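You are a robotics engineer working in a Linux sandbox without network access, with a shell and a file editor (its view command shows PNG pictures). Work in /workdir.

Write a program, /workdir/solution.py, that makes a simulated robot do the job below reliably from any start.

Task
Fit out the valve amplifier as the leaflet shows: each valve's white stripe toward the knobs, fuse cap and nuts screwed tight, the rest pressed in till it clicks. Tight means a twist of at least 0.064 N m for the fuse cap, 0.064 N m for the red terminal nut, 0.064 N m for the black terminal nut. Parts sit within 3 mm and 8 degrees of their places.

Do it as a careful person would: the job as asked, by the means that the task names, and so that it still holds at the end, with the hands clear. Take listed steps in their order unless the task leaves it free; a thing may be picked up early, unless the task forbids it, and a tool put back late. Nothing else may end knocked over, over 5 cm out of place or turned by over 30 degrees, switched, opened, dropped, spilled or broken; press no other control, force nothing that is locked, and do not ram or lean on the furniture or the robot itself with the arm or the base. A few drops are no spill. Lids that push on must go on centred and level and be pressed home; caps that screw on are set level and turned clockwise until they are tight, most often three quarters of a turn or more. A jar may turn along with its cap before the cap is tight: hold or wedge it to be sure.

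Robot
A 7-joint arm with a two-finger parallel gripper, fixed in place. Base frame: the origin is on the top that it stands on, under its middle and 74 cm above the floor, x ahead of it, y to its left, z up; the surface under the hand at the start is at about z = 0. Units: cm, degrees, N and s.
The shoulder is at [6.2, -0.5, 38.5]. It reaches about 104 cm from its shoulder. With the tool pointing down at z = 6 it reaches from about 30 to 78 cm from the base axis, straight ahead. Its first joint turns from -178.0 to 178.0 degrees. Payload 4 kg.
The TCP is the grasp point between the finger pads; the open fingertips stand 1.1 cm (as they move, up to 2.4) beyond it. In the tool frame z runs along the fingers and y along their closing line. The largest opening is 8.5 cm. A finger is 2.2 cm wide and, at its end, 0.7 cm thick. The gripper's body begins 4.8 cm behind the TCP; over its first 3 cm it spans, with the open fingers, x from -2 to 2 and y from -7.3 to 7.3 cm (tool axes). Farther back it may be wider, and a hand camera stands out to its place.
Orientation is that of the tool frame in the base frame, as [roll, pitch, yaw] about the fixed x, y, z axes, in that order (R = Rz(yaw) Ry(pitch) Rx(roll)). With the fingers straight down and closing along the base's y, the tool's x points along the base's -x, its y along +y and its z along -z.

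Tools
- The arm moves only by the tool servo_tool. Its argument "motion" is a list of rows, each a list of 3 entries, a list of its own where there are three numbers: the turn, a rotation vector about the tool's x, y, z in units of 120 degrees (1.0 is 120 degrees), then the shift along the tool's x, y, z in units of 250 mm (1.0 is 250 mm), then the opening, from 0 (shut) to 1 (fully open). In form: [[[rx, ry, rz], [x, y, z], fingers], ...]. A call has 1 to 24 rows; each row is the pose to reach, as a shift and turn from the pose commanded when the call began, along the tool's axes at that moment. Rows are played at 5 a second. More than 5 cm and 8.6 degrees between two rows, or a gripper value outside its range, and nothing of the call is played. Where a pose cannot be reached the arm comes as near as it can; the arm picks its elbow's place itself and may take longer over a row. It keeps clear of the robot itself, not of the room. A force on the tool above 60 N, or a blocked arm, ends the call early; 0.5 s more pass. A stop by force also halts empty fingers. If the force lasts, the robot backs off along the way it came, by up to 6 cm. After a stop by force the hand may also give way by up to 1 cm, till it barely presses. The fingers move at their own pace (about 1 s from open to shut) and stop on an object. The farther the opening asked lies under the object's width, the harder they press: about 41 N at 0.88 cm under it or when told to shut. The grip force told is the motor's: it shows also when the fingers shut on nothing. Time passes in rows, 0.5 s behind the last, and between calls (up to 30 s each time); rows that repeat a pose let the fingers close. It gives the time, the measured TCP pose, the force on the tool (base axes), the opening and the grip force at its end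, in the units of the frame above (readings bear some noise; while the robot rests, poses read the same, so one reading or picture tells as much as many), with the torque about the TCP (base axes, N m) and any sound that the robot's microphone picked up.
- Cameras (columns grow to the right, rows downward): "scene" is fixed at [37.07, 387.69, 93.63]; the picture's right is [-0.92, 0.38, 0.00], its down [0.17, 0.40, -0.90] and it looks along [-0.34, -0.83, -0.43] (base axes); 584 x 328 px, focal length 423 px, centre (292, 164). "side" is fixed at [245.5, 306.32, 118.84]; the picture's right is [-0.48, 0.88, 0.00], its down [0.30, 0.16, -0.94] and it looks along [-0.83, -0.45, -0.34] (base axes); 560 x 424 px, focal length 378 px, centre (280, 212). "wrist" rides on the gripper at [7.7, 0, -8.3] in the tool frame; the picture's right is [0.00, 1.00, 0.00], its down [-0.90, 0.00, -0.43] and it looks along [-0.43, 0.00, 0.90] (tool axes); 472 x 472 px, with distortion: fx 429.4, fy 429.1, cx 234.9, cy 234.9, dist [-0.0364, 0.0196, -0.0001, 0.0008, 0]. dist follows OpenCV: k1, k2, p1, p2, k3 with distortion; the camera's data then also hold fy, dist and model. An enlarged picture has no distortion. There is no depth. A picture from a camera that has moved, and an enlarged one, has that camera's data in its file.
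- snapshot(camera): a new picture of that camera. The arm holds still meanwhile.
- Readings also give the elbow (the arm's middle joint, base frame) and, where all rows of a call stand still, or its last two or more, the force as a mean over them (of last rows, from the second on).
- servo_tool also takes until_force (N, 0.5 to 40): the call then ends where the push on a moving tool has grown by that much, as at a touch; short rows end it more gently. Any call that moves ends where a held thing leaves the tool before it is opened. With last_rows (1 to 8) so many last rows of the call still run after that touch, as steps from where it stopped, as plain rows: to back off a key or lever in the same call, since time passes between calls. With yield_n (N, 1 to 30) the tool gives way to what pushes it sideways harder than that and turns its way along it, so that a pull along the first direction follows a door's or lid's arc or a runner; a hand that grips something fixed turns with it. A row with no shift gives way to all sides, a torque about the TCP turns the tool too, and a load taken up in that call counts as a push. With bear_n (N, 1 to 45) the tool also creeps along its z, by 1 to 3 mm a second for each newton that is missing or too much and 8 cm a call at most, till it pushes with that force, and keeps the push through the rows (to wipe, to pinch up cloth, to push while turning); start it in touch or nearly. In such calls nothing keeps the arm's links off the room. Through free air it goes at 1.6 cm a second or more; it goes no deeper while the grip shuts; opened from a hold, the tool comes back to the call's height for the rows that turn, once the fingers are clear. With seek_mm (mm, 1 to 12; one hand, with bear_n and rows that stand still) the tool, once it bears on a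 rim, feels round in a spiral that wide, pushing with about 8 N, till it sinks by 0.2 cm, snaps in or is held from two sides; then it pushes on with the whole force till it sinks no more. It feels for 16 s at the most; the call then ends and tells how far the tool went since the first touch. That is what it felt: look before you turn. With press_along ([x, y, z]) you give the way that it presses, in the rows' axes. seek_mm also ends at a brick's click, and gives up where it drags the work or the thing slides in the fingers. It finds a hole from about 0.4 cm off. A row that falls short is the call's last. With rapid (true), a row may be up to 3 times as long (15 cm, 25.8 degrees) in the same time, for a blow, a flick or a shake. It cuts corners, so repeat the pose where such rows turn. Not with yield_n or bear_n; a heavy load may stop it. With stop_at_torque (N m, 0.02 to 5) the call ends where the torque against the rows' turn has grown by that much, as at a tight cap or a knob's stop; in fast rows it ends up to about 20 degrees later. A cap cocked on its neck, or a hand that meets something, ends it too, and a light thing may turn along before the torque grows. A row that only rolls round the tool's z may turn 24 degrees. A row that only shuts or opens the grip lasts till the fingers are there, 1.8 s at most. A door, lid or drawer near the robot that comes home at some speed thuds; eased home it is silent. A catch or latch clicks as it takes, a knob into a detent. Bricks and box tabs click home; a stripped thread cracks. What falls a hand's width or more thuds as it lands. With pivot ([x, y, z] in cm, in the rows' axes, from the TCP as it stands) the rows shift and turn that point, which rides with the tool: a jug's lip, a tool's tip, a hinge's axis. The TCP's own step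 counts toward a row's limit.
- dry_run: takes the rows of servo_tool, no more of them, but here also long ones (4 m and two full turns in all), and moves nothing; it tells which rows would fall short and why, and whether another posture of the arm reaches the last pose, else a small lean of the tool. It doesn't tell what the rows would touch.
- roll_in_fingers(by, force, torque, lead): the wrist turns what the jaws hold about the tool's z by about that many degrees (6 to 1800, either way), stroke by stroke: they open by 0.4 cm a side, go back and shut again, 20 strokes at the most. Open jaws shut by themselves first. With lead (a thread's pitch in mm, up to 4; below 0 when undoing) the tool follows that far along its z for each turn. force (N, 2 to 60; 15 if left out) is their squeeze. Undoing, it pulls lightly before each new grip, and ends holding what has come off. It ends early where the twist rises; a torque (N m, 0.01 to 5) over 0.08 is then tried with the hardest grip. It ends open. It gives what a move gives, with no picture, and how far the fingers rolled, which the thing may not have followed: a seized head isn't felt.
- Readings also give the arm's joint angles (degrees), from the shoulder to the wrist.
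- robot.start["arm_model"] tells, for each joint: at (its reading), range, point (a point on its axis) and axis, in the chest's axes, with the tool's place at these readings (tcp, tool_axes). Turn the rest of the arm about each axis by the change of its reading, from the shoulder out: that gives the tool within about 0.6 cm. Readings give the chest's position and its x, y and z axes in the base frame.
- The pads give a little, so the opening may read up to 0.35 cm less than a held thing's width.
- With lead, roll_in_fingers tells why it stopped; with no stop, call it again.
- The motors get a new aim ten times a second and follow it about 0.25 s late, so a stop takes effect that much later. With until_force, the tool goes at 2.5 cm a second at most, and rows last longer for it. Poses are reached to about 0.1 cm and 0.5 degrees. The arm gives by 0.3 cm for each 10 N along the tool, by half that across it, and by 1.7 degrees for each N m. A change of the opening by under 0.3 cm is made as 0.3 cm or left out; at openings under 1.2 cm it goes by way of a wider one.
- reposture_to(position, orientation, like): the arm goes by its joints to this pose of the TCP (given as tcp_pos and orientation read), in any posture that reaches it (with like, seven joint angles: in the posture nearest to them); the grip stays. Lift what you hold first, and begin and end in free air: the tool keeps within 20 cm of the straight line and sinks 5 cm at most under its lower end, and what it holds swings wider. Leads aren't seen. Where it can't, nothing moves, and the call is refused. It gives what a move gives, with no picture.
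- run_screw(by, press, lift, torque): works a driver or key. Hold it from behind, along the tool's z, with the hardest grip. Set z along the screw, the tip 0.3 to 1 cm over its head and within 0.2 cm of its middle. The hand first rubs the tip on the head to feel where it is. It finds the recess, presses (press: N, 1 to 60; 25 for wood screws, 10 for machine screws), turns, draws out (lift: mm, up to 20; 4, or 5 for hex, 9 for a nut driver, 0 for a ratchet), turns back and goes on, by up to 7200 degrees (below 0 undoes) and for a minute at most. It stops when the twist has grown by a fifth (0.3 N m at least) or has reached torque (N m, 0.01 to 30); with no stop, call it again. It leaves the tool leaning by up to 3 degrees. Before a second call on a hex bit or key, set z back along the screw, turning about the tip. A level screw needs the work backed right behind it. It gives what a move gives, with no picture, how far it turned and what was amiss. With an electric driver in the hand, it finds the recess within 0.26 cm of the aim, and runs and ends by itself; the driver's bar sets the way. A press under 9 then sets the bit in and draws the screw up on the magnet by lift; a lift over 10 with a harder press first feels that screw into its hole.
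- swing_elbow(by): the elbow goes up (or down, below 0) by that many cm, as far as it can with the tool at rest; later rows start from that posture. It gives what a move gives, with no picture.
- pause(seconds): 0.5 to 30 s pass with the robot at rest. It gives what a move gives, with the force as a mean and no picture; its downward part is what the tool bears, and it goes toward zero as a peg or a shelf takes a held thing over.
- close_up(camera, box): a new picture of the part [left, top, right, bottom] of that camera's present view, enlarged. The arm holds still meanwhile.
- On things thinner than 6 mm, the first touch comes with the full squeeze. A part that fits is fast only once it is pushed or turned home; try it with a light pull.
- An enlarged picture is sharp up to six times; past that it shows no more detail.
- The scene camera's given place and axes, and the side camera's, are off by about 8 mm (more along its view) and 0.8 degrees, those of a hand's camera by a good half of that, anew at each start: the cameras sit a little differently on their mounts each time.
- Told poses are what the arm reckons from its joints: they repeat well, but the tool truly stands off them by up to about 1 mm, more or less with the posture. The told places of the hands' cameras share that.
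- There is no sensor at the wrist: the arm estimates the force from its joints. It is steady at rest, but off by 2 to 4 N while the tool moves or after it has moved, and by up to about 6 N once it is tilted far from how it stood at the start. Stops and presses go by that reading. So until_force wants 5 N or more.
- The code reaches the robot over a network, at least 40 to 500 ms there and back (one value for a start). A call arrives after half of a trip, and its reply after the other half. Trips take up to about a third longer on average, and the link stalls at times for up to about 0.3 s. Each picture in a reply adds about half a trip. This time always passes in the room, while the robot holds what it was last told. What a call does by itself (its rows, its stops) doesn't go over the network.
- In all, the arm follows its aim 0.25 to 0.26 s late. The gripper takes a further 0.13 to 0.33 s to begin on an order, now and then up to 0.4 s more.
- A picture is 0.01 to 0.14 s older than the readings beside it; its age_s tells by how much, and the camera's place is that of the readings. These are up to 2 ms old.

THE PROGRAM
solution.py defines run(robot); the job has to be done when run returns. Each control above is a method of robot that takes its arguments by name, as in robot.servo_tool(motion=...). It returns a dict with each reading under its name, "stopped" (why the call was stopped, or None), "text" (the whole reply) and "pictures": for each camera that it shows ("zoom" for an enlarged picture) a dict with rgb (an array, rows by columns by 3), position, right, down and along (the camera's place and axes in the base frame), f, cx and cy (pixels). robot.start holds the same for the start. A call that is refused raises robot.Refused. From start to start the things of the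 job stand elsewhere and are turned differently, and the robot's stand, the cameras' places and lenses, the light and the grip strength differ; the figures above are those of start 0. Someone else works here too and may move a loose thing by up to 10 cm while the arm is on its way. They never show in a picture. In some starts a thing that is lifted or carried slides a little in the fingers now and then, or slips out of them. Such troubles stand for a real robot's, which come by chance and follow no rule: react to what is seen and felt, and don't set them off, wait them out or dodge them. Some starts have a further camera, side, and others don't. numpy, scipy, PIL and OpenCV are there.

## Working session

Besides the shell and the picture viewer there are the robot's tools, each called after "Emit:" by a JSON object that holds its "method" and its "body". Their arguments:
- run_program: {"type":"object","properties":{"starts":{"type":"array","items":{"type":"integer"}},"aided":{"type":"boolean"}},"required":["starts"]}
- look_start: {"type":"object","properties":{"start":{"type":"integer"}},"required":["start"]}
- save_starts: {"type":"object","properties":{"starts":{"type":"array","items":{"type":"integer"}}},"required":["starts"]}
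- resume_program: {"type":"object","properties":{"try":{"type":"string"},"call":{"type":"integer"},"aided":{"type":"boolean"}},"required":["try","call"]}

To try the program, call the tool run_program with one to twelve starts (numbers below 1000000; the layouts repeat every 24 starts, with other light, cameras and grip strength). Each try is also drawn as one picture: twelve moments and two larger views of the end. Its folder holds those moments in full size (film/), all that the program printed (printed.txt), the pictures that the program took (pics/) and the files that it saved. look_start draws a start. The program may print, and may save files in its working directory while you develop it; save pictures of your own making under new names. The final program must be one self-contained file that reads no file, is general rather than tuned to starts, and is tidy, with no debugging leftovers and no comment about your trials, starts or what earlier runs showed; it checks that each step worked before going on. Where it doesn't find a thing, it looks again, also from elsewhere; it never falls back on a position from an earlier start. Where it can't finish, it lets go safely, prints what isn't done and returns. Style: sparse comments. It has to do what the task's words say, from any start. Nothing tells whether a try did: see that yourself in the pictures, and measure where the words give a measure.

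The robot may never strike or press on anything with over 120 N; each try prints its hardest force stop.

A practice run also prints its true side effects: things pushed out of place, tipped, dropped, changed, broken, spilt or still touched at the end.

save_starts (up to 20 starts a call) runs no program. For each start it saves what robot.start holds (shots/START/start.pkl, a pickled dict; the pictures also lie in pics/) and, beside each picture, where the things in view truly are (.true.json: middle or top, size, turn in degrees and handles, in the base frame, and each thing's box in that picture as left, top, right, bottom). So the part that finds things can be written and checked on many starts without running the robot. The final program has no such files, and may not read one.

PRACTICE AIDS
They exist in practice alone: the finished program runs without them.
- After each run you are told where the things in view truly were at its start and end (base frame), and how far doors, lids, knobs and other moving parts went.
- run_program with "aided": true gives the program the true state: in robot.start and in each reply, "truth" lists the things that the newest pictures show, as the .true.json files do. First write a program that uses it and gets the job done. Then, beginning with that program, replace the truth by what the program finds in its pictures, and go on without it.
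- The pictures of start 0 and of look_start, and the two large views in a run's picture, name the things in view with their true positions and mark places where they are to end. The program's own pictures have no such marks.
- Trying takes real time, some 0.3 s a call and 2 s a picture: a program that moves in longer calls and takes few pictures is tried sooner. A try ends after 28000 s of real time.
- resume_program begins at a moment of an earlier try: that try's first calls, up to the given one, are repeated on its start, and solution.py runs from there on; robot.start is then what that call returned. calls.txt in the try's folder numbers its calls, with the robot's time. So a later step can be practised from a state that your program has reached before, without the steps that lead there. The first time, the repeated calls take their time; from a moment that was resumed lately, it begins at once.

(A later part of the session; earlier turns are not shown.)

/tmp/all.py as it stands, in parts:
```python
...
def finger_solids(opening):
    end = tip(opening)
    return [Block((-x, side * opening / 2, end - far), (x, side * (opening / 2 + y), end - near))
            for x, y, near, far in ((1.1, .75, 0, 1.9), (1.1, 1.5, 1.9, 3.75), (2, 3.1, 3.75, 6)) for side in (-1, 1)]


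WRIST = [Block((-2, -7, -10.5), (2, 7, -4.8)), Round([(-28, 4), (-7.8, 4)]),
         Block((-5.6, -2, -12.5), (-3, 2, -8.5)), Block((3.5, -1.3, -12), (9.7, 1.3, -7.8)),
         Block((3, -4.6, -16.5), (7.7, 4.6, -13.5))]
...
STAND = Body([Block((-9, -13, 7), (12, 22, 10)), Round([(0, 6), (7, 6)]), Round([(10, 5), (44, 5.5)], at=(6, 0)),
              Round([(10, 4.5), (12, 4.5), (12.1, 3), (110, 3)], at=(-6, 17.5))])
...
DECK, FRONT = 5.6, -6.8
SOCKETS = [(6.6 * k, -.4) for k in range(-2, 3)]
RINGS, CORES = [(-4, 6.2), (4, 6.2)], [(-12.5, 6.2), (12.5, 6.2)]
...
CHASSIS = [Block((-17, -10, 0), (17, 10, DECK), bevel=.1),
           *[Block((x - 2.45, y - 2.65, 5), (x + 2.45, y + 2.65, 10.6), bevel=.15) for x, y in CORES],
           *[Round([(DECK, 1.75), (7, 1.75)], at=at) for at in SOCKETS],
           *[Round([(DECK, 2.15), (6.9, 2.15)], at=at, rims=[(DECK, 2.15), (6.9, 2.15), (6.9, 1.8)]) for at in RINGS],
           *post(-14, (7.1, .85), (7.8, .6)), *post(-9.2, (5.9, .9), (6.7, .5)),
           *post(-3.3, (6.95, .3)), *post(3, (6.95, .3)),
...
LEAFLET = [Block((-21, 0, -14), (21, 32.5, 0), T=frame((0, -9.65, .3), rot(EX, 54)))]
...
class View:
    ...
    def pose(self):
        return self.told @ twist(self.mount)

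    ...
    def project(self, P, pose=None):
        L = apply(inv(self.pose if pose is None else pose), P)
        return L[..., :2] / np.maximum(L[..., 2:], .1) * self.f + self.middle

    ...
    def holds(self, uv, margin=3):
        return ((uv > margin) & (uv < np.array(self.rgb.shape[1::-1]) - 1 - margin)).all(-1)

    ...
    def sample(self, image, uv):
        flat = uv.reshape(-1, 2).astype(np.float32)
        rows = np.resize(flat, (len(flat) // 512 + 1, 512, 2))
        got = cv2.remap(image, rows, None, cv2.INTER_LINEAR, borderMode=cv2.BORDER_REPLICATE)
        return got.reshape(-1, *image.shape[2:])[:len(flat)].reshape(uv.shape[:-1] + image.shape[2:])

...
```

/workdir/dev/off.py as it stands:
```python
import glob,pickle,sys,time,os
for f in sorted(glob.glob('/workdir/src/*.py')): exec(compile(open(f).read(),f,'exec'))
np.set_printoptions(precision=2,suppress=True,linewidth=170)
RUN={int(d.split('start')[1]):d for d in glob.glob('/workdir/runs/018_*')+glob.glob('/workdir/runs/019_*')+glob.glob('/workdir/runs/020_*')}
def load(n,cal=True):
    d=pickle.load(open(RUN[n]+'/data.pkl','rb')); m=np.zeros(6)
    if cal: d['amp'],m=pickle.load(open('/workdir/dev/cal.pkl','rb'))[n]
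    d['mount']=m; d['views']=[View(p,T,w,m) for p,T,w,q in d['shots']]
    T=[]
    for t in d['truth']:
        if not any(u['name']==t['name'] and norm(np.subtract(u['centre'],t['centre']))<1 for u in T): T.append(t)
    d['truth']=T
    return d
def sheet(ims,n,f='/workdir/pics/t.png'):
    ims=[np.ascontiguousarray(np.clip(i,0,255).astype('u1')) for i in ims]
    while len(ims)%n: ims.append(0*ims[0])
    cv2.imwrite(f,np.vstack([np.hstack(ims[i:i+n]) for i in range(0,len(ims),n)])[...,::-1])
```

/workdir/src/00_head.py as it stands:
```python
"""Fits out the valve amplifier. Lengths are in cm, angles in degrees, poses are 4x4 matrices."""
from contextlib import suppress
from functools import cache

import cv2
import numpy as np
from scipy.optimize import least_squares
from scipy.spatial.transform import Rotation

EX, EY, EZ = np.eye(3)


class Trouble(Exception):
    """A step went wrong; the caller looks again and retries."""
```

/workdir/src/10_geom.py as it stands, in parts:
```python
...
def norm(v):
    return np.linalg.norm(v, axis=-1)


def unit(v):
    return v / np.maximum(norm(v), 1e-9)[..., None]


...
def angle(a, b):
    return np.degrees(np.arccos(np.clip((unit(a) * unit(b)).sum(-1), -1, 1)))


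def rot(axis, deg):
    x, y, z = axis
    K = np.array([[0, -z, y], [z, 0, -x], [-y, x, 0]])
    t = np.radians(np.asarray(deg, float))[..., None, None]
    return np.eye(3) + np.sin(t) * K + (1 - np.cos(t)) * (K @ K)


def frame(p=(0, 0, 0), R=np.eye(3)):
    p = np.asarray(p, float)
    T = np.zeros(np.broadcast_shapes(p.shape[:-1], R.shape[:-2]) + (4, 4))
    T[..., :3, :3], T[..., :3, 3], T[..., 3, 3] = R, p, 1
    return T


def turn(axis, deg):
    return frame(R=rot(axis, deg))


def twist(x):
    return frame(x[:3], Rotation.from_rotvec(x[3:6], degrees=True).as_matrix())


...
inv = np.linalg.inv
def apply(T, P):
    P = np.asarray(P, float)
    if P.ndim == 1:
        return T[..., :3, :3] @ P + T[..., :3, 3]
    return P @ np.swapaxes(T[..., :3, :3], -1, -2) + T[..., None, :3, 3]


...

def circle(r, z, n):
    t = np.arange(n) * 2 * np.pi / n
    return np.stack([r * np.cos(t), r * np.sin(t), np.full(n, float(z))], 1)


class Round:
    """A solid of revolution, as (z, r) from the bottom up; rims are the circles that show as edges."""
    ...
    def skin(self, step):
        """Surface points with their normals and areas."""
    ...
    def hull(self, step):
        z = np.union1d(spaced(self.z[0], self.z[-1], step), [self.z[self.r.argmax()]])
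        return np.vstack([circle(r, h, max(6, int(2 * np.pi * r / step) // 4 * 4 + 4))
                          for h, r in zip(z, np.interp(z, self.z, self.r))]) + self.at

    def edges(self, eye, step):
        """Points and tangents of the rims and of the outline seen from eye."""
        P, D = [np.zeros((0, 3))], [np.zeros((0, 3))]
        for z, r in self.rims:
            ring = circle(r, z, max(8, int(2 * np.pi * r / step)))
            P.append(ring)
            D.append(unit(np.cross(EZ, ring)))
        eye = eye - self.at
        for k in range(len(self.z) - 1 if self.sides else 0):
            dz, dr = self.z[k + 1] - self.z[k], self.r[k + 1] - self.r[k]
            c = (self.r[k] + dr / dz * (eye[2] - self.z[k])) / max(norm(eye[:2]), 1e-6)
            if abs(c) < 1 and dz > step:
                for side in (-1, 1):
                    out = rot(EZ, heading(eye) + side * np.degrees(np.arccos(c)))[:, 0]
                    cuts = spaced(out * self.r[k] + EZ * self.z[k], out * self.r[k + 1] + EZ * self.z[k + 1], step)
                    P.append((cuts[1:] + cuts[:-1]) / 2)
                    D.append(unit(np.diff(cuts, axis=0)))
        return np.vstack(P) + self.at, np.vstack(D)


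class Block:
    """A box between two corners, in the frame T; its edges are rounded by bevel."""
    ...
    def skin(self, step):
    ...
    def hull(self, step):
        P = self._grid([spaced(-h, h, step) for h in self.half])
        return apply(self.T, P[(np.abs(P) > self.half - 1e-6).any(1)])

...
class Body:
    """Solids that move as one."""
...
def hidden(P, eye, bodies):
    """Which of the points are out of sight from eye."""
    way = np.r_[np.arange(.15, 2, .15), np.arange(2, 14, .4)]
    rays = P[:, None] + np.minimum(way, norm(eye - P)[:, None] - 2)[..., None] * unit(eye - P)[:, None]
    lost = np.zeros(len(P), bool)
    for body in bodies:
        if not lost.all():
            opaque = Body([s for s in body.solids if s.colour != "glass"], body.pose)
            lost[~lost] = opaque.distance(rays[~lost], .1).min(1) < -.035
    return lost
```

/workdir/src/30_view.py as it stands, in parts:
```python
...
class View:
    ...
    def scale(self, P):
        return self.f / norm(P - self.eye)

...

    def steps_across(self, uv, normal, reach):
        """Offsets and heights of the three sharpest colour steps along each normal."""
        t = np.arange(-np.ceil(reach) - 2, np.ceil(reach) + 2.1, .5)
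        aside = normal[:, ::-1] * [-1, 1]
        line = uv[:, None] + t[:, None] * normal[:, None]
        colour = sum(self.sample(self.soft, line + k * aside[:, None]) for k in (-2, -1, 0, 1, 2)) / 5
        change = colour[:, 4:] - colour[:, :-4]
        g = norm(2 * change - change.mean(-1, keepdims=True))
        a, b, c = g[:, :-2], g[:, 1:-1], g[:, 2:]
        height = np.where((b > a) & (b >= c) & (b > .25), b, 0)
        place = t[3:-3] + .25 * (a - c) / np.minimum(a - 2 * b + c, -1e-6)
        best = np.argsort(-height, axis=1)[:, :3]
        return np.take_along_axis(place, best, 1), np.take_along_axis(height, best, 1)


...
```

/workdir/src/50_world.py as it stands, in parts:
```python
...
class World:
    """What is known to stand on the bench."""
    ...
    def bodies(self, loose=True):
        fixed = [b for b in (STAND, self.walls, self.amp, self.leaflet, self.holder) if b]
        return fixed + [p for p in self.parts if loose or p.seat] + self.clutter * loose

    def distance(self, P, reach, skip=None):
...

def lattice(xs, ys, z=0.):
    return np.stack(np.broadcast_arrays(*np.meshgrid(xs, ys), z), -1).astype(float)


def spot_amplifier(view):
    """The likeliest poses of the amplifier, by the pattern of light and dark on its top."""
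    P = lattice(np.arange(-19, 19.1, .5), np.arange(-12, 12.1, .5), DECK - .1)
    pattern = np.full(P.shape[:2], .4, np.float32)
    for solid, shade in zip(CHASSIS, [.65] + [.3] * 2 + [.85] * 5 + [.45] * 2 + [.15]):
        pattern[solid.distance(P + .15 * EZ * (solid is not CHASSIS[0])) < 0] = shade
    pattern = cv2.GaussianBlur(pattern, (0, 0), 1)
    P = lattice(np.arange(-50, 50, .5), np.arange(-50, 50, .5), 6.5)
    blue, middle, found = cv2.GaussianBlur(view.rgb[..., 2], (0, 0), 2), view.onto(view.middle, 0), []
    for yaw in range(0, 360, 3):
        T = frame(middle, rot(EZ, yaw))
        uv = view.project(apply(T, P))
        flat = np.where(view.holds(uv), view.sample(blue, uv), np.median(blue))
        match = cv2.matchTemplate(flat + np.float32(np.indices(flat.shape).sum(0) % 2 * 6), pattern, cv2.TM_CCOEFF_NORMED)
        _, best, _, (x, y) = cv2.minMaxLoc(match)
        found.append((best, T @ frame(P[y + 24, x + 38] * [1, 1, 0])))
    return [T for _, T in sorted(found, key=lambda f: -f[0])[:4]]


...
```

View /workdir/pics/t.png

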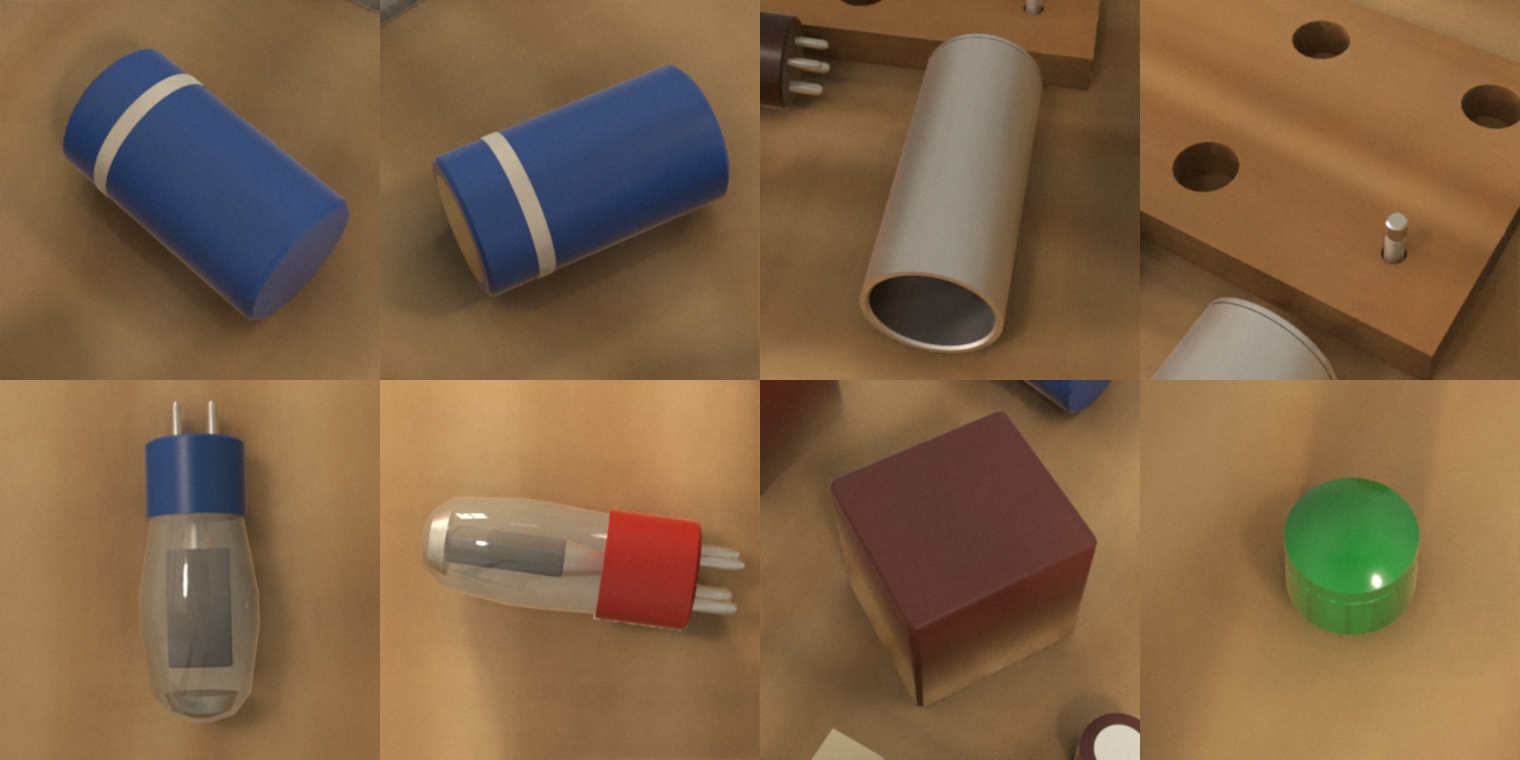

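```bash
cd /workdir && cat > src/22_kinds.py <<'E'
class Kind:
    """A sort of part. Its frame has z up its axis from the bottom; a valve's stripe is at -y.

    holds are the heights on the axis to grip it at, the best first; home is the height of its bottom when it is
    fitted, and entry the height at which it can first touch its seat.
    """

    def __init__(self, name, solids, holds, home, entry, thread=False, keyed=False):
        self.name, self.solids, self.holds, self.home, self.entry = name, solids, holds, home, entry
        self.thread, self.keyed, self.round = thread, keyed, isinstance(solids[0], Round)
        self.hull = np.vstack([s.hull(.8) for s in solids])
        self.height, self.radius = self.hull[:, 2].max(), norm(self.hull[:, :2]).max()
        self.colours = sorted({s.colour for s in solids} - {None})
        skins = [(*s.skin(min(.8, self.radius / 3)), s.colour) for s in solids if s.colour]
        P, N, A = (np.concatenate([skin[k] for skin in skins]) for k in range(3))
        paint = np.hstack([[COLOURS.index(skin[3])] * len(skin[0]) for skin in skins])
        bare = Body(solids).distance(P + .03 * N) > 0
        self.skin = P[bare], N[bare], A[bare], paint[bare]
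        self.lean = 0.
        if self.round:
            # Lying down, it rests on the stretch of its outline that spans its middle.
            side = np.array([(z, r) for s in solids for z, r in zip(s.z, s.r)])
            leans = np.arange(-10, 11.)
            sag = np.outer(np.sin(np.radians(leans)), .45 * self.height - side[:, 0]) + side[:, 1]
            self.lean = leans[(sag.max(1) + 1e-4 * np.abs(leans)).argmin()]

    def rest(self, tilt):
        """Its pose on a level top: upright (0), lying with its top toward x (90) or upside down (180)."""
        T = turn(EY, tilt - self.lean * (tilt == 90)) @ frame(-self.solids[0].centre)
        return frame(-EZ * apply(T, self.hull)[:, 2].min()) @ T

    def width(self, height):
        return 2 * max(np.interp(height, s.z, s.r, 0, 0) for s in self.solids)


def valve(name, colour, base, glass):
    solids = [Round([(1.2, base), (3.6, base)], colour), Round(glass, "glass", rims=[]),
              Round([(0, .95), (1.2, .95)], rims=[], sides=False)]
    return Kind(name, solids, [(glass[1][0] + glass[2][0]) / 2, 2.4], 5.95, 7, keyed=True)


def knob(name, r, disc, top):
    return Kind(name, [Round([(0, r), (top - .13, r)], "brown"), Round([(1.6, disc), (top, disc)], "silver", [(top, disc)])],
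                [1], 5.9, 6.95)


def domed(name, colour, r, rim, top, home, entry, thread=True):
    solids = [Round([(0, r), (rim, r), (top, .4 * r)], colour, [(0, r), (rim, r)])]
    return Kind(name, solids, [rim * .6], home, entry, thread)


COLOURS = ["red", "blue", "green", "brown", "grey", "black", "silver", "glass", "wood", "plank"]
COVER = Kind("transformer cover", [Block((-2.8, -3, 0), (2.8, 3, 5.8), "brown", bevel=.2)], [3.8, 4.6], DECK, 10.6)
CAPACITOR = Kind("capacitor", [Round([(0, 1.75), (6.2, 1.75)], "blue"), Round([(4.7, 1.76), (5.1, 1.76)], "silver"),
                               Round([(6.1, 1.55), (6.21, 1.55)], rims=[])], [4, 3, 5], DECK, 6.9)
FUSE = Kind("fuse", [Round([(0, .3), (3.2, .3)], "silver")], [2.75, 1.6], 5.8, 7.8)
CAP = domed("fuse cap", "grey", 1.1, 2.165, 2.3, 7.15, 7.8)
RED = domed("red terminal nut", "red", .945, 1.55, 1.7, 6.1, 7.2)
BLACK = domed("black terminal nut", "black", .945, 1.55, 1.7, 6.1, 7.2)
LENS = domed("lamp lens", "green", .9, 1.07, 1.5, 6.05, 6.7, False)
VOLUME, TONE = knob("large knob", 1.69, 1.106, 1.83), knob("small knob", 1.19, .786, 1.79)
SMALL = valve("small valve", "red", 1.45, [(3.6, 1.35), (5.4, 1.42), (6.2, 1.42), (7.7, 1.2), (8.3, .6), (8.4, .2)])
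MEDIUM = valve("medium valve", "blue", 1.55, [(3.6, 1.45), (5.9, 1.87), (7, 1.87), (9.1, 1.57), (9.8, .9), (10, .3)])
LARGE = valve("large valve", "brown", 1.65, [(3.6, 1.55), (6.9, 2.22), (8.2, 2.22), (10.7, 1.85), (11.5, 1.05), (11.7, .3)])
SHIELD = Kind("valve shield", [Round([(0, 2.05), (9.8, 2.05)], "silver")], [7.2, 5, 8.5, 2.6], DECK, 14.4)

# The leaflet's order.
STEPS = [(COVER, CORES[0]), (COVER, CORES[1]), (CAPACITOR, RINGS[0]), (CAPACITOR, RINGS[1]),
         (FUSE, (-14, FRONT)), (CAP, (-14, FRONT)), (RED, (9, FRONT)), (BLACK, (13.8, FRONT)),
         (LENS, (-9.2, FRONT)), (VOLUME, (-3.3, FRONT)), (TONE, (3, FRONT)),
         (SMALL, SOCKETS[0]), (SMALL, SOCKETS[4]), (SHIELD, SOCKETS[0]), (SHIELD, SOCKETS[4]),
         (MEDIUM, SOCKETS[2]), (LARGE, SOCKETS[1]), (LARGE, SOCKETS[3])]
KINDS = list(dict.fromkeys(kind for kind, _ in STEPS))


class Part(Body):
    """A part where it was last seen. keyed tells that a valve's turn about its axis is known."""

    def __init__(self, kind, pose, score=0.):
        super().__init__(kind.solids, pose)
        self.kind, self.score, self.seat, self.grasp, self.keyed = kind, score, None, None, False

    @property
    def middle(self):
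        return apply(self.pose, EZ * self.kind.height / 2)

    @property
    def tilt(self):
        return angle(self.pose[:3, 2], EZ)
E
cat > /tmp/c.py <<'E'
exec(open('/workdir/dev/off.py').read())
print([(k.name,k.lean,len(k.skin[0]),len(k.hull)) for k in KINDS])
K={k.name:k for k in KINDS}
S={}; TP={}
for n in range(20):
    d=load(n); V=d['views'][8:]; F=[]
    for v in V:
        L=np.log(cv2.GaussianBlur(v.rgb,(0,0),.8)+6); F.append(np.stack([L[...,1],L[...,0]-L[...,1],L[...,1]-L[...,2]],-1))
    G=apply(d['amp'],lattice(np.arange(-55,40,.7),np.arange(-30,34,.7))).reshape(-1,3)
    fix=[Body(CHASSIS,d['amp']),Body(LEAFLET,d['amp']@frame((0,27.35,0))),STAND]
    G=G[np.min([b.distance(G+EZ*8,9) for b in fix],0)>7.5]
    allw=[]; 
    for v,f in zip(V,F):
        uv=v.project(G); ok=v.holds(uv)&(uv[:,1]<290); allw.append(v.sample(f,uv[ok]))
    wood=np.median(np.vstack(allw),0); print(n,wood,end='; ')
    lev=[]
    for f in F:
        m=(norm((f-wood)[...,1:]/[.07,.12])<1).astype('f4'); l=cv2.GaussianBlur(m*f[...,0],(0,0),30)/(cv2.GaussianBlur(m,(0,0),30)+1e-6)
        f[...,0]-=l; f[...,1:]-=wood[1:]
    for v,f in zip(V,F):
        uv=v.project(G); ok=v.holds(uv)&(uv[:,1]<290); S.setdefault('table',[]).append(v.sample(f,uv[ok]))
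    TP[n]=[]
    for t in d['truth']:
        c=np.array(t['centre'])
        if t['name'] in K:
            k=K[t['name']]; opts=[frame(c,rot(EZ,t['yaw']+s)@rot(EY,t['tilt']))@frame(-EZ*k.height/2) for s in((0,) if t['tilt']<20 else (90,-90))]
            best=None
            for T in opts:
                got={}
                for v,f in zip(V,F):
                    P,N,A,C=k.skin; W=apply(T,P); cos=((N@T[:3,:3].T)*unit(v.eye-W)).sum(1); uv=v.project(W); ok=v.holds(uv)&(uv[:,1]<290)&(cos>.6)
                    if ok.any() and not hidden(c[None]+EZ,v.eye,fix)[0]:
                        for ci in set(C[ok]): got.setdefault((k.name,COLOURS[ci]),[]).append(v.sample(f,uv[ok&(C==ci)]))
                key=(k.name,k.solids[0].colour); sc=0
                if key in got:
                    g=np.vstack(got[key]); sc={'red':g[:,1].mean(),'blue':-g[:,2].mean(),'brown':g[:,1].mean()}.get(key[1],0)
                if best is None or sc>best[0]: best=(sc,T,got)
            TP[n].append((k.name,best[1]))
            for key,g in best[2].items(): S.setdefault(key,[]).extend(g)
        elif t['name'] in('valve holder','thumb wheel','orange knob','switch tip','guitar bridge','tailpiece','cap nut'):
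            W=c+[0,0,t['size'][2]/2]+circle(t['size'][0]*(.2 if t['name']=='valve holder' else .36),0,12)
            for v,f in zip(V,F):
                uv=v.project(W); ok=v.holds(uv)&(uv[:,1]<290)
                if ok.any(): S.setdefault(t['name'],[]).append(v.sample(f,uv[ok]))
    for nm,W in(('deck',apply(d['amp'],lattice(np.arange(-10,10),[-3.5,2.6],5.6)).reshape(-1,3)),):
        for v,f in zip(V,F):
            uv=v.project(W); ok=v.holds(uv)&(uv[:,1]<290)
            if ok.any(): S.setdefault(nm,[]).append(v.sample(f,uv[ok]))
print()
for k,g in S.items():
    g=np.vstack(g); print(k,*[np.percentile(g[:,j],[5,20,50,80,95]) for j in range(3)])
pickle.dump(TP,open('dev/truepose.pkl','wb'))
E
python3 /tmp/c.py
```

```text
[('transformer cover', 0.0, 352, 354), ('capacitor', np.float64(0.0), 270, 208), ('fuse', np.float64(0.0), 648, 30), ('fuse cap', np.float64(0.0), 169, 42), ('red terminal nut', np.float64(0.0), 151, 30), ('black terminal nut', np.float64(0.0), 151, 30), ('lamp lens', np.float64(0.0), 145, 22), ('large knob', np.float64(0.0), 138, 88), ('small knob', np.float64(0.0), 156, 64), ('small valve', np.float64(0.0), 307, 186), ('valve shield', np.float64(0.0), 324, 280), ('medium valve', np.float64(4.0), 280, 246), ('large valve', np.float64(6.0), 286, 322)]
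0 [4.41 0.23 0.34]; 1 [4.74 0.23 0.4 ]; 2 [4.71 0.2  0.3 ]; 3 [4.48 0.18 0.35]; 4 [4.74 0.26 0.42]; 5 [4.48 0.27 0.39]; 6 [4.65 0.21 0.36]; 7 [4.7  0.24 0.36]; 8 [4.82 0.21 0.36]; 9 [4.78 0.26 0.41]; 10 [4.74 0.2  0.34]; 11 [4.63 0.25 0.37]; 12 [4.7  0.29 0.42]; 13 [4.68 0.23 0.39]; 14 [4.53 0.26 0.4 ]; 15 [4.51 0.28 0.39]; 16 [4.67 0.23 0.42]; 17 [4.7  0.24 0.39]; 18 [4.66 0.19 0.33]; 19 [4.53 0.22 0.4 ]; 
table [-0.44 -0.07  0.01  0.08  0.14] [-0.16 -0.02  0.    0.03  0.09] [-0.29 -0.03  0.    0.03  0.07]
('fuse', 'silver') [-0.04  0.11  0.28  0.44  0.72] [-0.18 -0.16 -0.13 -0.07  0.01] [-0.29 -0.27 -0.24 -0.18 -0.06]
('transformer cover', 'brown') [-0.7  -0.63 -0.53 -0.41 -0.31] [0.16 0.19 0.22 0.25 0.28] [-0.33 -0.3  -0.29 -0.27 -0.25]
('capacitor', 'blue') [-0.62 -0.42 -0.24 -0.05  0.27] [-0.62 -0.57 -0.27 -0.03  0.01] [-0.88 -0.85 -0.59 -0.05 -0.  ]
('capacitor', 'silver') [-0.72 -0.54 -0.32 -0.14 -0.  ] [-0.57 -0.37 -0.09 -0.03 -0.01] [-0.86 -0.73 -0.21 -0.04 -0.02]
('lamp lens', 'green') [-0.23 -0.09  0.03  0.15  0.33] [-1.06 -0.99 -0.89 -0.65 -0.44] [0.04 0.18 0.26 0.31 0.34]
('small knob', 'brown') [-0.86 -0.74 -0.64 -0.45 -0.  ] [-0.05  0.07  0.16  0.22  0.27] [-0.32 -0.3  -0.26 -0.22 -0.16]
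('small knob', 'silver') [0.24 0.39 0.51 0.64 0.73] [-0.23 -0.22 -0.2  -0.17 -0.14] [-0.36 -0.34 -0.33 -0.31 -0.27]
('small valve', 'red') [-1.   -0.85 -0.72 -0.53 -0.19] [0.46 0.65 0.78 0.85 0.91] [-0.28 -0.24 -0.21 -0.17 -0.11]
('small valve', 'glass') [-0.41 -0.28 -0.13  0.06  0.31] [-0.21 -0.19 -0.16 -0.12 -0.03] [-0.32 -0.3  -0.26 -0.22 -0.16]
('valve shield', 'silver') [-0.41 -0.11  0.05  0.43  0.73] [-0.2  -0.18 -0.01  0.01  0.03] [-0.33 -0.31 -0.03  0.01  0.04]
('medium valve', 'blue') [-0.65 -0.52 -0.39 -0.22 -0.06] [-0.63 -0.6  -0.54 -0.46 -0.36] [-0.81 -0.79 -0.76 -0.72 -0.64]
('medium valve', 'glass') [-0.38 -0.28 -0.13  0.11  0.32] [-0.22 -0.2  -0.18 -0.14 -0.11] [-0.35 -0.32 -0.28 -0.23 -0.17]
('large valve', 'glass') [-0.36 -0.25 -0.11  0.12  0.4 ] [-0.22 -0.2  -0.17 -0.14 -0.1 ] [-0.33 -0.32 -0.27 -0.22 -0.16]
('large valve', 'brown') [-1.03 -0.9  -0.75 -0.57 -0.19] [-0.05  0.01  0.05  0.09  0.13] [-0.28 -0.25 -0.22 -0.19 -0.11]
valve holder [-1.03 -0.51 -0.03  0.07  0.12] [0.04 0.05 0.07 0.1  0.15] [0.02 0.04 0.06 0.09 0.18]
thumb wheel [-0.01  0.09  0.16  0.25  0.51] [-0.1  -0.02 -0.    0.02  0.03] [-0.06  0.16  0.19  0.21  0.23]
tailpiece [0.21 0.24 0.29 0.37 0.76] [-0.21 -0.2  -0.18 -0.16 -0.15] [-0.3  -0.29 -0.28 -0.27 -0.25]
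('black terminal nut', 'black') [-0.98 -0.83 -0.75 -0.66 -0.49] [-0.23 -0.21 -0.18 -0.14 -0.08] [-0.36 -0.34 -0.31 -0.25 -0.17]
('large knob', 'brown') [-0.88 -0.79 -0.72 -0.64 -0.5 ] [0.08 0.15 0.2  0.25 0.3 ] [-0.32 -0.3  -0.28 -0.26 -0.24]
('large knob', 'silver') [0.34 0.43 0.52 0.59 0.64] [-0.23 -0.22 -0.2  -0.18 -0.17] [-0.35 -0.34 -0.32 -0.3  -0.29]
('fuse cap', 'grey') [-0.47 -0.42 -0.35 -0.29 -0.13] [-0.23 -0.22 -0.2  -0.18 -0.13] [-0.37 -0.36 -0.34 -0.31 -0.25]
('red terminal nut', 'red') [-0.79 -0.74 -0.68 -0.57 -0.4 ] [0.45 0.61 0.73 0.81 0.86] [-0.29 -0.27 -0.25 -0.21 -0.15]
orange knob [-0.23 -0.17 -0.11 -0.03  0.08] [0.16 0.23 0.27 0.29 0.31] [0.15 0.29 0.39 0.48 0.57]
switch tip [0.08 0.25 0.35 0.49 0.58] [-0.14 -0.13 -0.12 -0.1  -0.05] [-0.2  -0.18 -0.16 -0.14 -0.1 ]
cap nut [0.02 0.09 0.19 0.44 0.71] [-0.22 -0.2  -0.18 -0.16 -0.15] [-0.33 -0.3  -0.28 -0.27 -0.24]
guitar bridge [-0.18 -0.05  0.07  0.19  0.43] [-0.06 -0.03 -0.    0.01  0.03] [-0.02  0.04  0.14  0.19  0.22]
deck [0.23 0.37 0.66 1.03 4.12] [-0.15 -0.13 -0.12 -0.11 -0.11] [-0.18 -0.17 -0.15 -0.14 -0.13]
```

```bash
cd /workdir && python3 - <<'E'
s=open('src/22_kinds.py').read()
a=s.index('COLOURS = '); b=s.index('COVER = ')
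s=s[:a]+'''# Brightness, red over green and green over blue, as logarithms beside the bench's wood: means and spreads.
SHADES = {"red": [(-.7, .76, -.22), (.35, .17, .08)], "blue": [(-.35, -.56, -.79), (.35, .13, .13)],
          "green": [(0, -.88, .24), (.35, .2, .15)], "brown": [(-.65, .14, -.26), (.25, .09, .055)],
          "grey": [(-.35, -.2, -.34), (.12, .045, .05)], "black": [(-.78, -.18, -.3), (.17, .05, .06)],
          "silver": [(.3, -.19, -.31), (.33, .045, .055)], "glass": [(-.12, -.17, -.27), (.25, .045, .06)],
          "plank": [(0, .075, .06), (.15, .025, .035)], "wood": [(-.1, .01, .01), (.4, .04, .045)]}
COLOURS = list(SHADES)
'''+s[b:]
s=s.replace("s.skin(min(.8, self.radius / 3))","s.skin(np.clip(self.radius / 2.5, .2, .9))")
s=s.replace("self.lean = leans[(sag.max(1) + 1e-4 * np.abs(leans)).argmin()]","self.lean = leans[(sag.max(1) + 1e-4 * np.abs(leans)).argmin()]")
open('src/22_kinds.py','w').write(s)
s=open('src/10_geom.py').read()
s=s.replace('''    def edges(self, eye, step):
        eye = apply(inv(self.T), eye)
        core''','''    def hit(self, eye, rays):
        """How many times each ray's length it is from eye to the box."""
        eye, rays = apply(inv(self.T), eye), rays @ self.T[:3, :3] + 1e-9
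        a, b = (-self.half - eye) / rays, (self.half - eye) / rays
        near, far = np.minimum(a, b).max(-1), np.maximum(a, b).min(-1)
        return np.where((near < far) & (near > 0), near, np.inf)

    def edges(self, eye, step):
        eye = apply(inv(self.T), eye)
        core''')
s=s.replace("way = np.r_[np.arange(.15, 2, .15), np.arange(2, 14, .4)]","way = np.r_[np.arange(.15, 2, .15), np.arange(2, norm(eye - P).max(), .5)]")
open('src/10_geom.py','w').write(s)
s=open('src/30_view.py').read()
s=s.replace('''    def steps_across''','''    @cached_property
    def shades(self):
        r, g, b = np.moveaxis(np.log(cv2.GaussianBlur(self.rgb, (0, 0), .8) + 6), -1, 0)
        return np.stack([g, r - g, g - b], -1)

    def weigh(self, wood):
        """Rates each pixel from -1 to 1 for each of the colours."""
        shades = self.shades - wood
        plain = np.float32(norm(shades[..., 1:] / [.07, .1]) < 1) + np.float32(1e-4)
        small = cv2.resize(np.dstack([plain * shades[..., 0] * (plain > .5), plain]), None, fx=.125, fy=.125,
                           interpolation=cv2.INTER_AREA)
        small = cv2.GaussianBlur(small, (0, 0), 3 * self.f / self.eye[2] / 8)
        shades[..., 0] -= cv2.resize(small[..., 0] / small[..., 1], self.rgb.shape[1::-1])
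        far = np.stack([(((shades - mean) / spread) ** 2).sum(-1) for mean, spread in SHADES.values()], -1)
        rival = np.minimum(far[..., -1:], 12)
        self.evidence = np.clip(np.dstack([rival - far[..., :-1], 12 - far[..., -1]]) / 8, -1, 1).astype(np.float32)

    def silhouette(self, P, grow=0):
        mask = np.zeros(self.rgb.shape[:2], np.uint8)
        P = P[apply(inv(self.pose), P)[:, 2] > 1]
        if len(P) > 2:
            corners = cv2.convexHull(np.int32(self.project(P).round()))
            cv2.fillConvexPoly(mask, corners, 1)
            if grow:
                cv2.polylines(mask, [corners], True, 1, 2 * int(grow) + 1)
        return mask > 0

    def shut_out(self, bodies):
        """Notes how far the hand and the bodies are behind each pixel."""
        h, w = self.rgb.shape[:2]
        rays = unit(self.rays(lattice(np.arange(1.5, w, 4), np.arange(1.5, h, 4))[..., :2]))
        coarse = np.full(rays.shape[:2], 999.)
        for body in bodies:
            back = inv(body.pose)
            for s in body.solids:
                if isinstance(s, Block):
                    coarse = np.minimum(coarse, s.hit(apply(back, self.eye), rays @ back[:3, :3].T))
        self.depth = cv2.resize(coarse, (w, h), interpolation=cv2.INTER_NEAREST)
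        for body in bodies:
            for s in body.solids:
                if isinstance(s, Round):
                    mask = self.silhouette(apply(body.pose, s.hull(1.5)), 1)
                    self.depth[mask] = np.minimum(self.depth[mask], norm(apply(body.pose, s.centre) - self.eye) - 1)
        for s in finger_solids(self.opening) + WRIST[:1]:
            self.depth[self.silhouette(apply(self.tool, s.hull(2)), self.f / 60)] = 0

    def read(self, P):
        """The row and column of each point, and whether it shows there."""
        uv = self.project(P)
        inside = self.holds(uv, 1)
        column, row = np.moveaxis(np.int32(uv * inside[..., None] + .5), -1, 0)
        return row, column, inside & (self.depth[row, column] > norm(P - self.eye) - .4)

    def steps_across''')
open('src/30_view.py','w').write(s)
s=open('src/00_head.py').read().replace('import cache','import cache, cached_property')
open('src/00_head.py','w').write(s)
s=open('src/50_world.py').read()
a=s.index('def lattice'); b=s.index('def spot_amplifier'); lat=s[a:b]; s=s[:a]+s[b:]
open('src/50_world.py','w').write(s)
s=open('src/10_geom.py').read().replace('def circle(',lat+'def circle(')
open('src/10_geom.py','w').write(s)
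E
cat > src/60_find.py <<'E'
# ---------------------------------------------------------------- finding the parts

def wood_shade(views, world):
    P = apply(world.amp.pose, lattice(np.arange(-50, 40.), np.arange(-30, 34.)).reshape(-1, 3))
    seen = []
    for view in views:
        view.shut_out(world.bodies())
        row, column, shows = view.read(P)
        seen.append(view.shades[row[shows], column[shows]])
    return np.median(np.vstack(seen), 0)


def rating(views, P):
    """The evidence for each colour at the points, as a mean over the views that show them, and how many do."""
    total, count = np.zeros(P.shape[:-1] + (len(COLOURS),)), np.zeros(P.shape[:-1])
    for view in views:
        row, column, shows = view.read(P)
        total[shows] += view.evidence[row[shows], column[shows]]
        count += shows
    return total / np.maximum(count, 1)[..., None], count


def likeness(skin, poses, views):
    """How well the colours of a skin show at each of the poses, from -1 to 1."""
    P, N, A, paint = skin
    total, weight = np.zeros(len(poses)), np.full(len(poses), A.sum() / 30)
    for view in views:
        middles = apply(poses, P.mean(0))
        near = view.holds(view.project(middles), -2 * view.scale(middles)[:, None])
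        if near.any():
            W = apply(poses[near], P)
            facing = np.einsum("mij,nj,mni->mn", poses[near, :3, :3], N, unit(view.eye - W), optimize=True)
            row, column, shows = view.read(W)
            w = A * np.maximum(facing - .3, 0) * shows
            total[near] += (w * view.evidence[row, column, paint]).sum(1)
            weight[near] += w.sum(1)
    return total / weight


def climb(skin, pose, views, step, swing):
    """Shifts and turns pose on the bench till the skin shows best; swing is degrees for each cm of step."""
    moves = np.array([twist([x, y, 0, 0, 0, 0]) for x in (0, -1, 1) for y in (0, -1, 1)])
    while step > .1:
        pivot = frame(apply(pose, skin[0].mean(0)))
        spins = turn(EZ, step * swing * np.array([0, -1, 1] if swing else [0]))
        tries = (pivot @ frame(step * moves[:, None, :3, 3]) @ spins @ inv(pivot) @ pose).reshape(-1, 4, 4)
        scores = likeness(skin, tries, views)
        best = scores.argmax()
        if scores[best] < scores[0] + .003:
            step /= 2
        pose = tries[best]
    return pose, scores[best]


def candidates(kind, tilt, cells, views):
    """Likely poses of a part that stands (tilt 0) or lies (90) on one of the cells."""
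    rest = kind.rest(tilt)
    colours = [kind.solids[0].colour] if tilt == 90 else kind.colours
    key = apply(rest, kind.solids[0].centre if tilt == 90 else EZ * kind.height * .7)
    cells = cells[::2, ::2] if kind.radius > 1.4 else cells
    cells = cells[rating(views, cells + EZ * key[2])[0][..., [COLOURS.index(c) for c in colours]].max(-1) > .1]
    spins = np.arange(0, 360, 20) if tilt == 90 else np.arange(0, 1 if kind.round else 90, 15)
    poses = (frame(cells)[:, None] @ turn(EZ, spins) @ rest).reshape(-1, 4, 4)
    scores = np.hstack([likeness(kind.skin, some, views) for some in np.array_split(poses, len(poses) // 1500 + 1)])
    found = []
    while len(found) < 5 and len(poses) and scores.max() > 0:
        pose = poses[scores.argmax()]
        found.append(Part(kind, *climb(kind.skin, pose, views, .5, 12 * (len(spins) > 1))))
        scores[norm(apply(poses, kind.solids[0].centre) - apply(pose, kind.solids[0].centre)) < 1.6 * kind.radius] = -1
    return found


def detect(views, cells, kinds):
    """The parts on the cells. The one that explains the most goes first and hides its pixels from the rest."""
    found = [part for kind in kinds for tilt in ((0, 90) if kind.round and kind.height > 3 else (0,))
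             for part in candidates(kind, tilt, cells, views)]
    parts = []
    while found := [p for p in found if p.score > .3]:
        best = max(found, key=lambda p: p.score ** 2 * p.kind.skin[2].sum() ** .5)
        parts.append(best)
        for view in views:
            for s in best.solids:
                view.evidence[view.silhouette(apply(best.pose, s.hull(.8)), .1 * view.scale(best.middle))] = -.2
        found = [p for p in found if p is not best and best.distance(apply(p.pose, p.kind.hull)).min() > -.5]
        for p in found:
            if norm(p.middle - best.middle) < 20:
                p.score = likeness(p.kind.skin, p.pose[None], views)[0]
    return parts
E
cat > /tmp/c.py <<'E'
exec(open('/workdir/dev/off.py').read())
K={k.name:k for k in KINDS}
def setup(n):
    d=load(n); w=World(); amp=d['amp']; w.amp=Body(CHASSIS,amp)
    t=[t for t in d['truth'] if t['name']=='leaflet'][0]; w.leaflet=Body(LEAFLET,frame([*t['centre'][:2],0],rot(EZ,t['yaw'])))
    w.walls=Body([Block((43,-150,0),(60,150,200)),Block((-150,38,0),(150,60,200))],amp)
    return d,w
if __name__=='__main__':
  for n in map(int,sys.argv[1:]):
    d,w=setup(n); V=d['views'][8:]; t0=time.time()
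    wood=wood_shade(V,w)
    for v in V: v.weigh(wood)
    t1=time.time()
    cells=apply(d['amp'],lattice(np.arange(-58,43,.5),np.arange(-38,38,.5)))
    parts=detect(V,cells,[k for k in KINDS if k is not FUSE]); o=[]; lo=[]
    for t in d['truth']:
        if t['name'] in K and t['name']!='fuse':
            c=[p for p in parts if p.kind.name==t['name'] and norm(p.middle-t['centre'])<1.2 and abs(p.tilt-t['tilt'])<15]
            if c: parts.remove(c[0]); lo.append((round(float(c[0].score),2),t['name'],round(float(norm(c[0].middle-t['centre'])),2)))
            else: o.append(('MISS',t['name'],t['centre'],t['tilt']))
    print(n,round(t1-t0),round(time.time()-t1),sorted(lo)[:2],max(l[2] for l in lo),o,[(p.kind.name,p.middle.round().tolist(),round(p.tilt),round(float(p.score),2)) for p in parts],flush=True)
E
cp /tmp/c.py dev/tdet.py; export OMP_NUM_THREADS=1 OPENBLAS_NUM_THREADS=1; (python3 dev/tdet.py 0 1 2 3 4 > /tmp/a.txt & python3 dev/tdet.py 10 11 12 13 14 >/tmp/b.txt; wait); cat /tmp/a.txt /tmp/b.txt
```

```text
0 3 7 [(0.7, 'valve shield', 0.2), (0.73, 'transformer cover', 0.31)] 0.41 [('MISS', 'large valve', [65.5, 12.7, 5.9], 0)] [('valve shield', [46.0, -20.0, 5.0], 0, 0.79), ('large valve', [41.0, -4.0, 6.0], 0, 0.8), ('valve shield', [53.0, -14.0, 5.0], 0, 0.71), ('large valve', [-8.0, -33.0, 6.0], 0, 0.63), ('large valve', [80.0, -10.0, 6.0], 0, 0.59), ('valve shield', [57.0, -11.0, 5.0], 0, 0.56), ('medium valve', [88.0, -2.0, 5.0], 0, 0.57), ('large valve', [10.0, -2.0, 2.0], 84, 0.49), ('valve shield', [51.0, -17.0, 5.0], 0, 0.46), ('medium valve', [38.0, -0.0, 5.0], 0, 0.49), ('fuse cap', [-10.0, 1.0, 1.0], 0, 0.69), ('small valve', [66.0, 13.0, 4.0], 0, 0.44)]
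1 2 7 [(0.67, 'small knob', 0.07), (0.7, 'black terminal nut', 0.09)] 0.4 [] [('valve shield', [52.0, 30.0, 5.0], 0, 0.81), ('large valve', [37.0, 31.0, 6.0], 0, 0.8), ('valve shield', [52.0, 23.0, 5.0], 0, 0.76), ('large valve', [68.0, 55.0, 6.0], 0, 0.64), ('valve shield', [53.0, 19.0, 5.0], 0, 0.61), ('large valve', [69.0, 63.0, 6.0], 0, 0.57), ('medium valve', [56.0, -2.0, 5.0], 0, 0.54), ('small valve', [51.0, 38.0, 4.0], 0, 0.57)]
2 2 7 [(0.62, 'transformer cover', 0.33), (0.65, 'fuse cap', 0.11)] 0.45 [('MISS', 'large valve', [55.7, -3.1, 6.3], 0), ('MISS', 'large knob', [8.6, -40.2, 0.9], 0)] [('valve shield', [55.0, -20.0, 5.0], 0, 0.8), ('valve shield', [47.0, -27.0, 5.0], 0, 0.77), ('valve shield', [40.0, -35.0, 5.0], 0, 0.73), ('medium valve', [30.0, -11.0, 5.0], 0, 0.61), ('large valve', [34.0, -6.0, 6.0], 0, 0.54), ('medium valve', [41.0, -2.0, 5.0], 0, 0.58), ('small valve', [29.0, -5.0, 4.0], 0, 0.61), ('small valve', [44.0, -10.0, 4.0], 0, 0.56), ('large valve', [9.0, -0.0, 2.0], 84, 0.44), ('small knob', [8.0, -41.0, 1.0], 0, 0.37)]
3 3 8 [(0.73, 'valve shield', 0.14), (0.75, 'black terminal nut', 0.1)] 0.33 [('MISS', 'large knob', [7.8, -36.9, 0.9], 0), ('MISS', 'fuse cap', [-0.6, -36.5, 1.2], 0)] [('valve shield', [44.0, -24.0, 5.0], 0, 0.79), ('large valve', [42.0, -4.0, 6.0], 0, 0.74), ('valve shield', [53.0, -14.0, 5.0], 0, 0.71), ('valve shield', [50.0, -18.0, 5.0], 0, 0.65), ('large valve', [80.0, -11.0, 6.0], 0, 0.64), ('large valve', [27.0, -9.0, 6.0], 0, 0.58), ('large valve', [31.0, -2.0, 6.0], 0, 0.56), ('large valve', [36.0, -54.0, 6.0], 0, 0.56), ('valve shield', [57.0, -11.0, 5.0], 0, 0.51), ('medium valve', [38.0, 1.0, 5.0], 0, 0.57), ('small valve', [22.0, -24.0, 4.0], 0, 0.56), ('black terminal nut', [-1.0, -37.0, 1.0], 0, 0.57), ('small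 knob', [8.0, -37.0, 1.0], 0, 0.39)]
4 3 8 [(0.62, 'fuse cap', 0.14), (0.64, 'transformer cover', 0.05)] 0.37 [] [('valve shield', [53.0, 25.0, 5.0], 0, 0.81), ('valve shield', [52.0, 18.0, 5.0], 0, 0.77), ('large valve', [37.0, 26.0, 6.0], 0, 0.79), ('valve shield', [53.0, 34.0, 5.0], 0, 0.72), ('valve shield', [53.0, 3.0, 5.0], 0, 0.69), ('large valve', [69.0, 60.0, 6.0], 0, 0.57), ('large valve', [31.0, 13.0, 6.0], 0, 0.55), ('large valve', [31.0, 8.0, 6.0], 0, 0.54), ('small valve', [33.0, 27.0, 4.0], 0, 0.45), ('black terminal nut', [10.0, -3.0, 1.0], 0, 0.38)]
10 3 7 [(0.74, 'fuse cap', 0.18), (0.76, 'large valve', 0.15)] 0.34 [] [('valve shield', [47.0, 23.0, 5.0], 0, 0.76), ('valve shield', [47.0, 33.0, 5.0], 0, 0.7), ('valve shield', [24.0, -23.0, 5.0], 0, 0.62), ('large valve', [9.0, 3.0, 2.0], 84, 0.62), ('valve shield', [48.0, 19.0, 5.0], 0, 0.6), ('large valve', [63.0, 55.0, 6.0], 0, 0.61), ('large valve', [64.0, 62.0, 6.0], 0, 0.56), ('large valve', [64.0, 68.0, 6.0], 0, 0.56), ('valve shield', [48.0, 29.0, 5.0], 0, 0.52), ('large valve', [64.0, -20.0, 6.0], 0, 0.52), ('medium valve', [26.0, 13.0, 5.0], 0, 0.52), ('black terminal nut', [8.0, -6.0, 1.0], 0, 0.54)]
11 2 7 [(0.61, 'black terminal nut', 0.18), (0.67, 'fuse cap', 0.11)] 0.29 [('MISS', 'large knob', [25.3, -4.4, 0.9], 0)] [('valve shield', [53.0, 27.0, 5.0], 0, 0.79), ('large valve', [37.0, 31.0, 6.0], 0, 0.79), ('valve shield', [53.0, 20.0, 5.0], 0, 0.74), ('valve shield', [53.0, 39.0, 5.0], 0, 0.65), ('large valve', [68.0, 56.0, 6.0], 0, 0.62), ('large valve', [68.0, 69.0, 6.0], 0, 0.57), ('large valve', [69.0, 63.0, 6.0], 0, 0.56), ('large valve', [68.0, -13.0, 6.0], 0, 0.54), ('medium valve', [31.0, 18.0, 5.0], 0, 0.53), ('valve shield', [52.0, 31.0, 5.0], 0, 0.37), ('small valve', [49.0, 21.0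, 4.0], 0, 0.45), ('small valve', [38.0, 34.0, 4.0], 0, 0.42), ('small knob', [25.0, -4.0, 1.0], 0, 0.39), ('black terminal nut', [10.0, -3.0, 1.0], 0, 0.39), ('black terminal nut', [10.0, -0.0, 1.0], 0, 0.38), ('black terminal nut', [10.0, 4.0, 1.0], 0, 0.37)]
12 2 7 [(0.32, 'black terminal nut', 0.07), (0.72, 'valve shield', 0.27)] 0.27 [('MISS', 'large knob', [4.1, -40.1, 0.9], 0)] [('valve shield', [55.0, -20.0, 5.0], 0, 0.79), ('valve shield', [47.0, -27.0, 5.0], 0, 0.77), ('valve shield', [41.0, -35.0, 5.0], 0, 0.73), ('large valve', [82.0, -15.0, 6.0], 0, 0.64), ('large valve', [30.0, -5.0, 6.0], 0, 0.61), ('large valve', [88.0, -9.0, 6.0], 0, 0.57), ('medium valve', [30.0, -12.0, 5.0], 0, 0.61), ('medium valve', [42.0, -3.0, 5.0], 0, 0.56), ('small valve', [25.0, -9.0, 4.0], 0, 0.56), ('large valve', [9.0, 2.0, 2.0], 84, 0.43), ('valve shield', [52.0, -22.0, 5.0], 0, 0.37), ('small knob', [5.0, -40.0, 1.0], 0, 0.43)]
13 2 8 [(0.77, 'small valve', 0.29), (0.77, 'transformer cover', 0.55)] 0.55 [('MISS', 'fuse cap', [25.7, -2.7, 1.2], 0)] [('valve shield', [52.0, 29.0, 5.0], 0, 0.81), ('large valve', [37.0, 31.0, 6.0], 0, 0.79), ('valve shield', [52.0, 20.0, 5.0], 0, 0.76), ('valve shield', [54.0, 7.0, 5.0], 0, 0.69), ('large valve', [68.0, 55.0, 6.0], 0, 0.64), ('large valve', [68.0, 69.0, 6.0], 0, 0.58), ('large valve', [13.0, -23.0, 6.0], 0, 0.57), ('large valve', [69.0, 63.0, 6.0], 0, 0.57), ('small valve', [32.0, 32.0, 4.0], 0, 0.56), ('black terminal nut', [26.0, -3.0, 1.0], 0, 0.53), ('small valve', [39.0, 29.0, 4.0], 0, 0.34)]
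14 2 7 [(0.69, 'black terminal nut', 0.1), (0.71, 'small knob', 0.07)] 0.44 [('MISS', 'valve shield', [42.3, 18.8, 4.9], 0), ('MISS', 'medium valve', [40.4, 10.3, 5.0], 0), ('MISS', 'fuse cap', [3.4, -38.8, 1.2], 0), ('MISS', 'large knob', [9.8, -40.4, 0.9], 0)] [('valve shield', [52.0, -16.0, 5.0], 0, 0.81), ('valve shield', [46.0, -20.0, 5.0], 0, 0.8), ('valve shield', [30.0, -40.0, 5.0], 0, 0.68), ('large valve', [79.0, -11.0, 6.0], 0, 0.62), ('large valve', [84.0, -6.0, 6.0], 0, 0.57), ('large valve', [89.0, -1.0, 6.0], 0, 0.57), ('large valve', [56.0, -13.0, 6.0], 0, 0.53), ('valve shield', [44.0, -24.0, 5.0], 0, 0.5), ('small valve', [55.0, -9.0, 4.0], 0, 0.6), ('small valve', [41.0, -8.0, 4.0], 0, 0.58), ('black terminal nut', [3.0, -39.0, 1.0], 0, 0.53), ('small knob', [10.0, -40.0, 1.0], 0, 0.38)]
```

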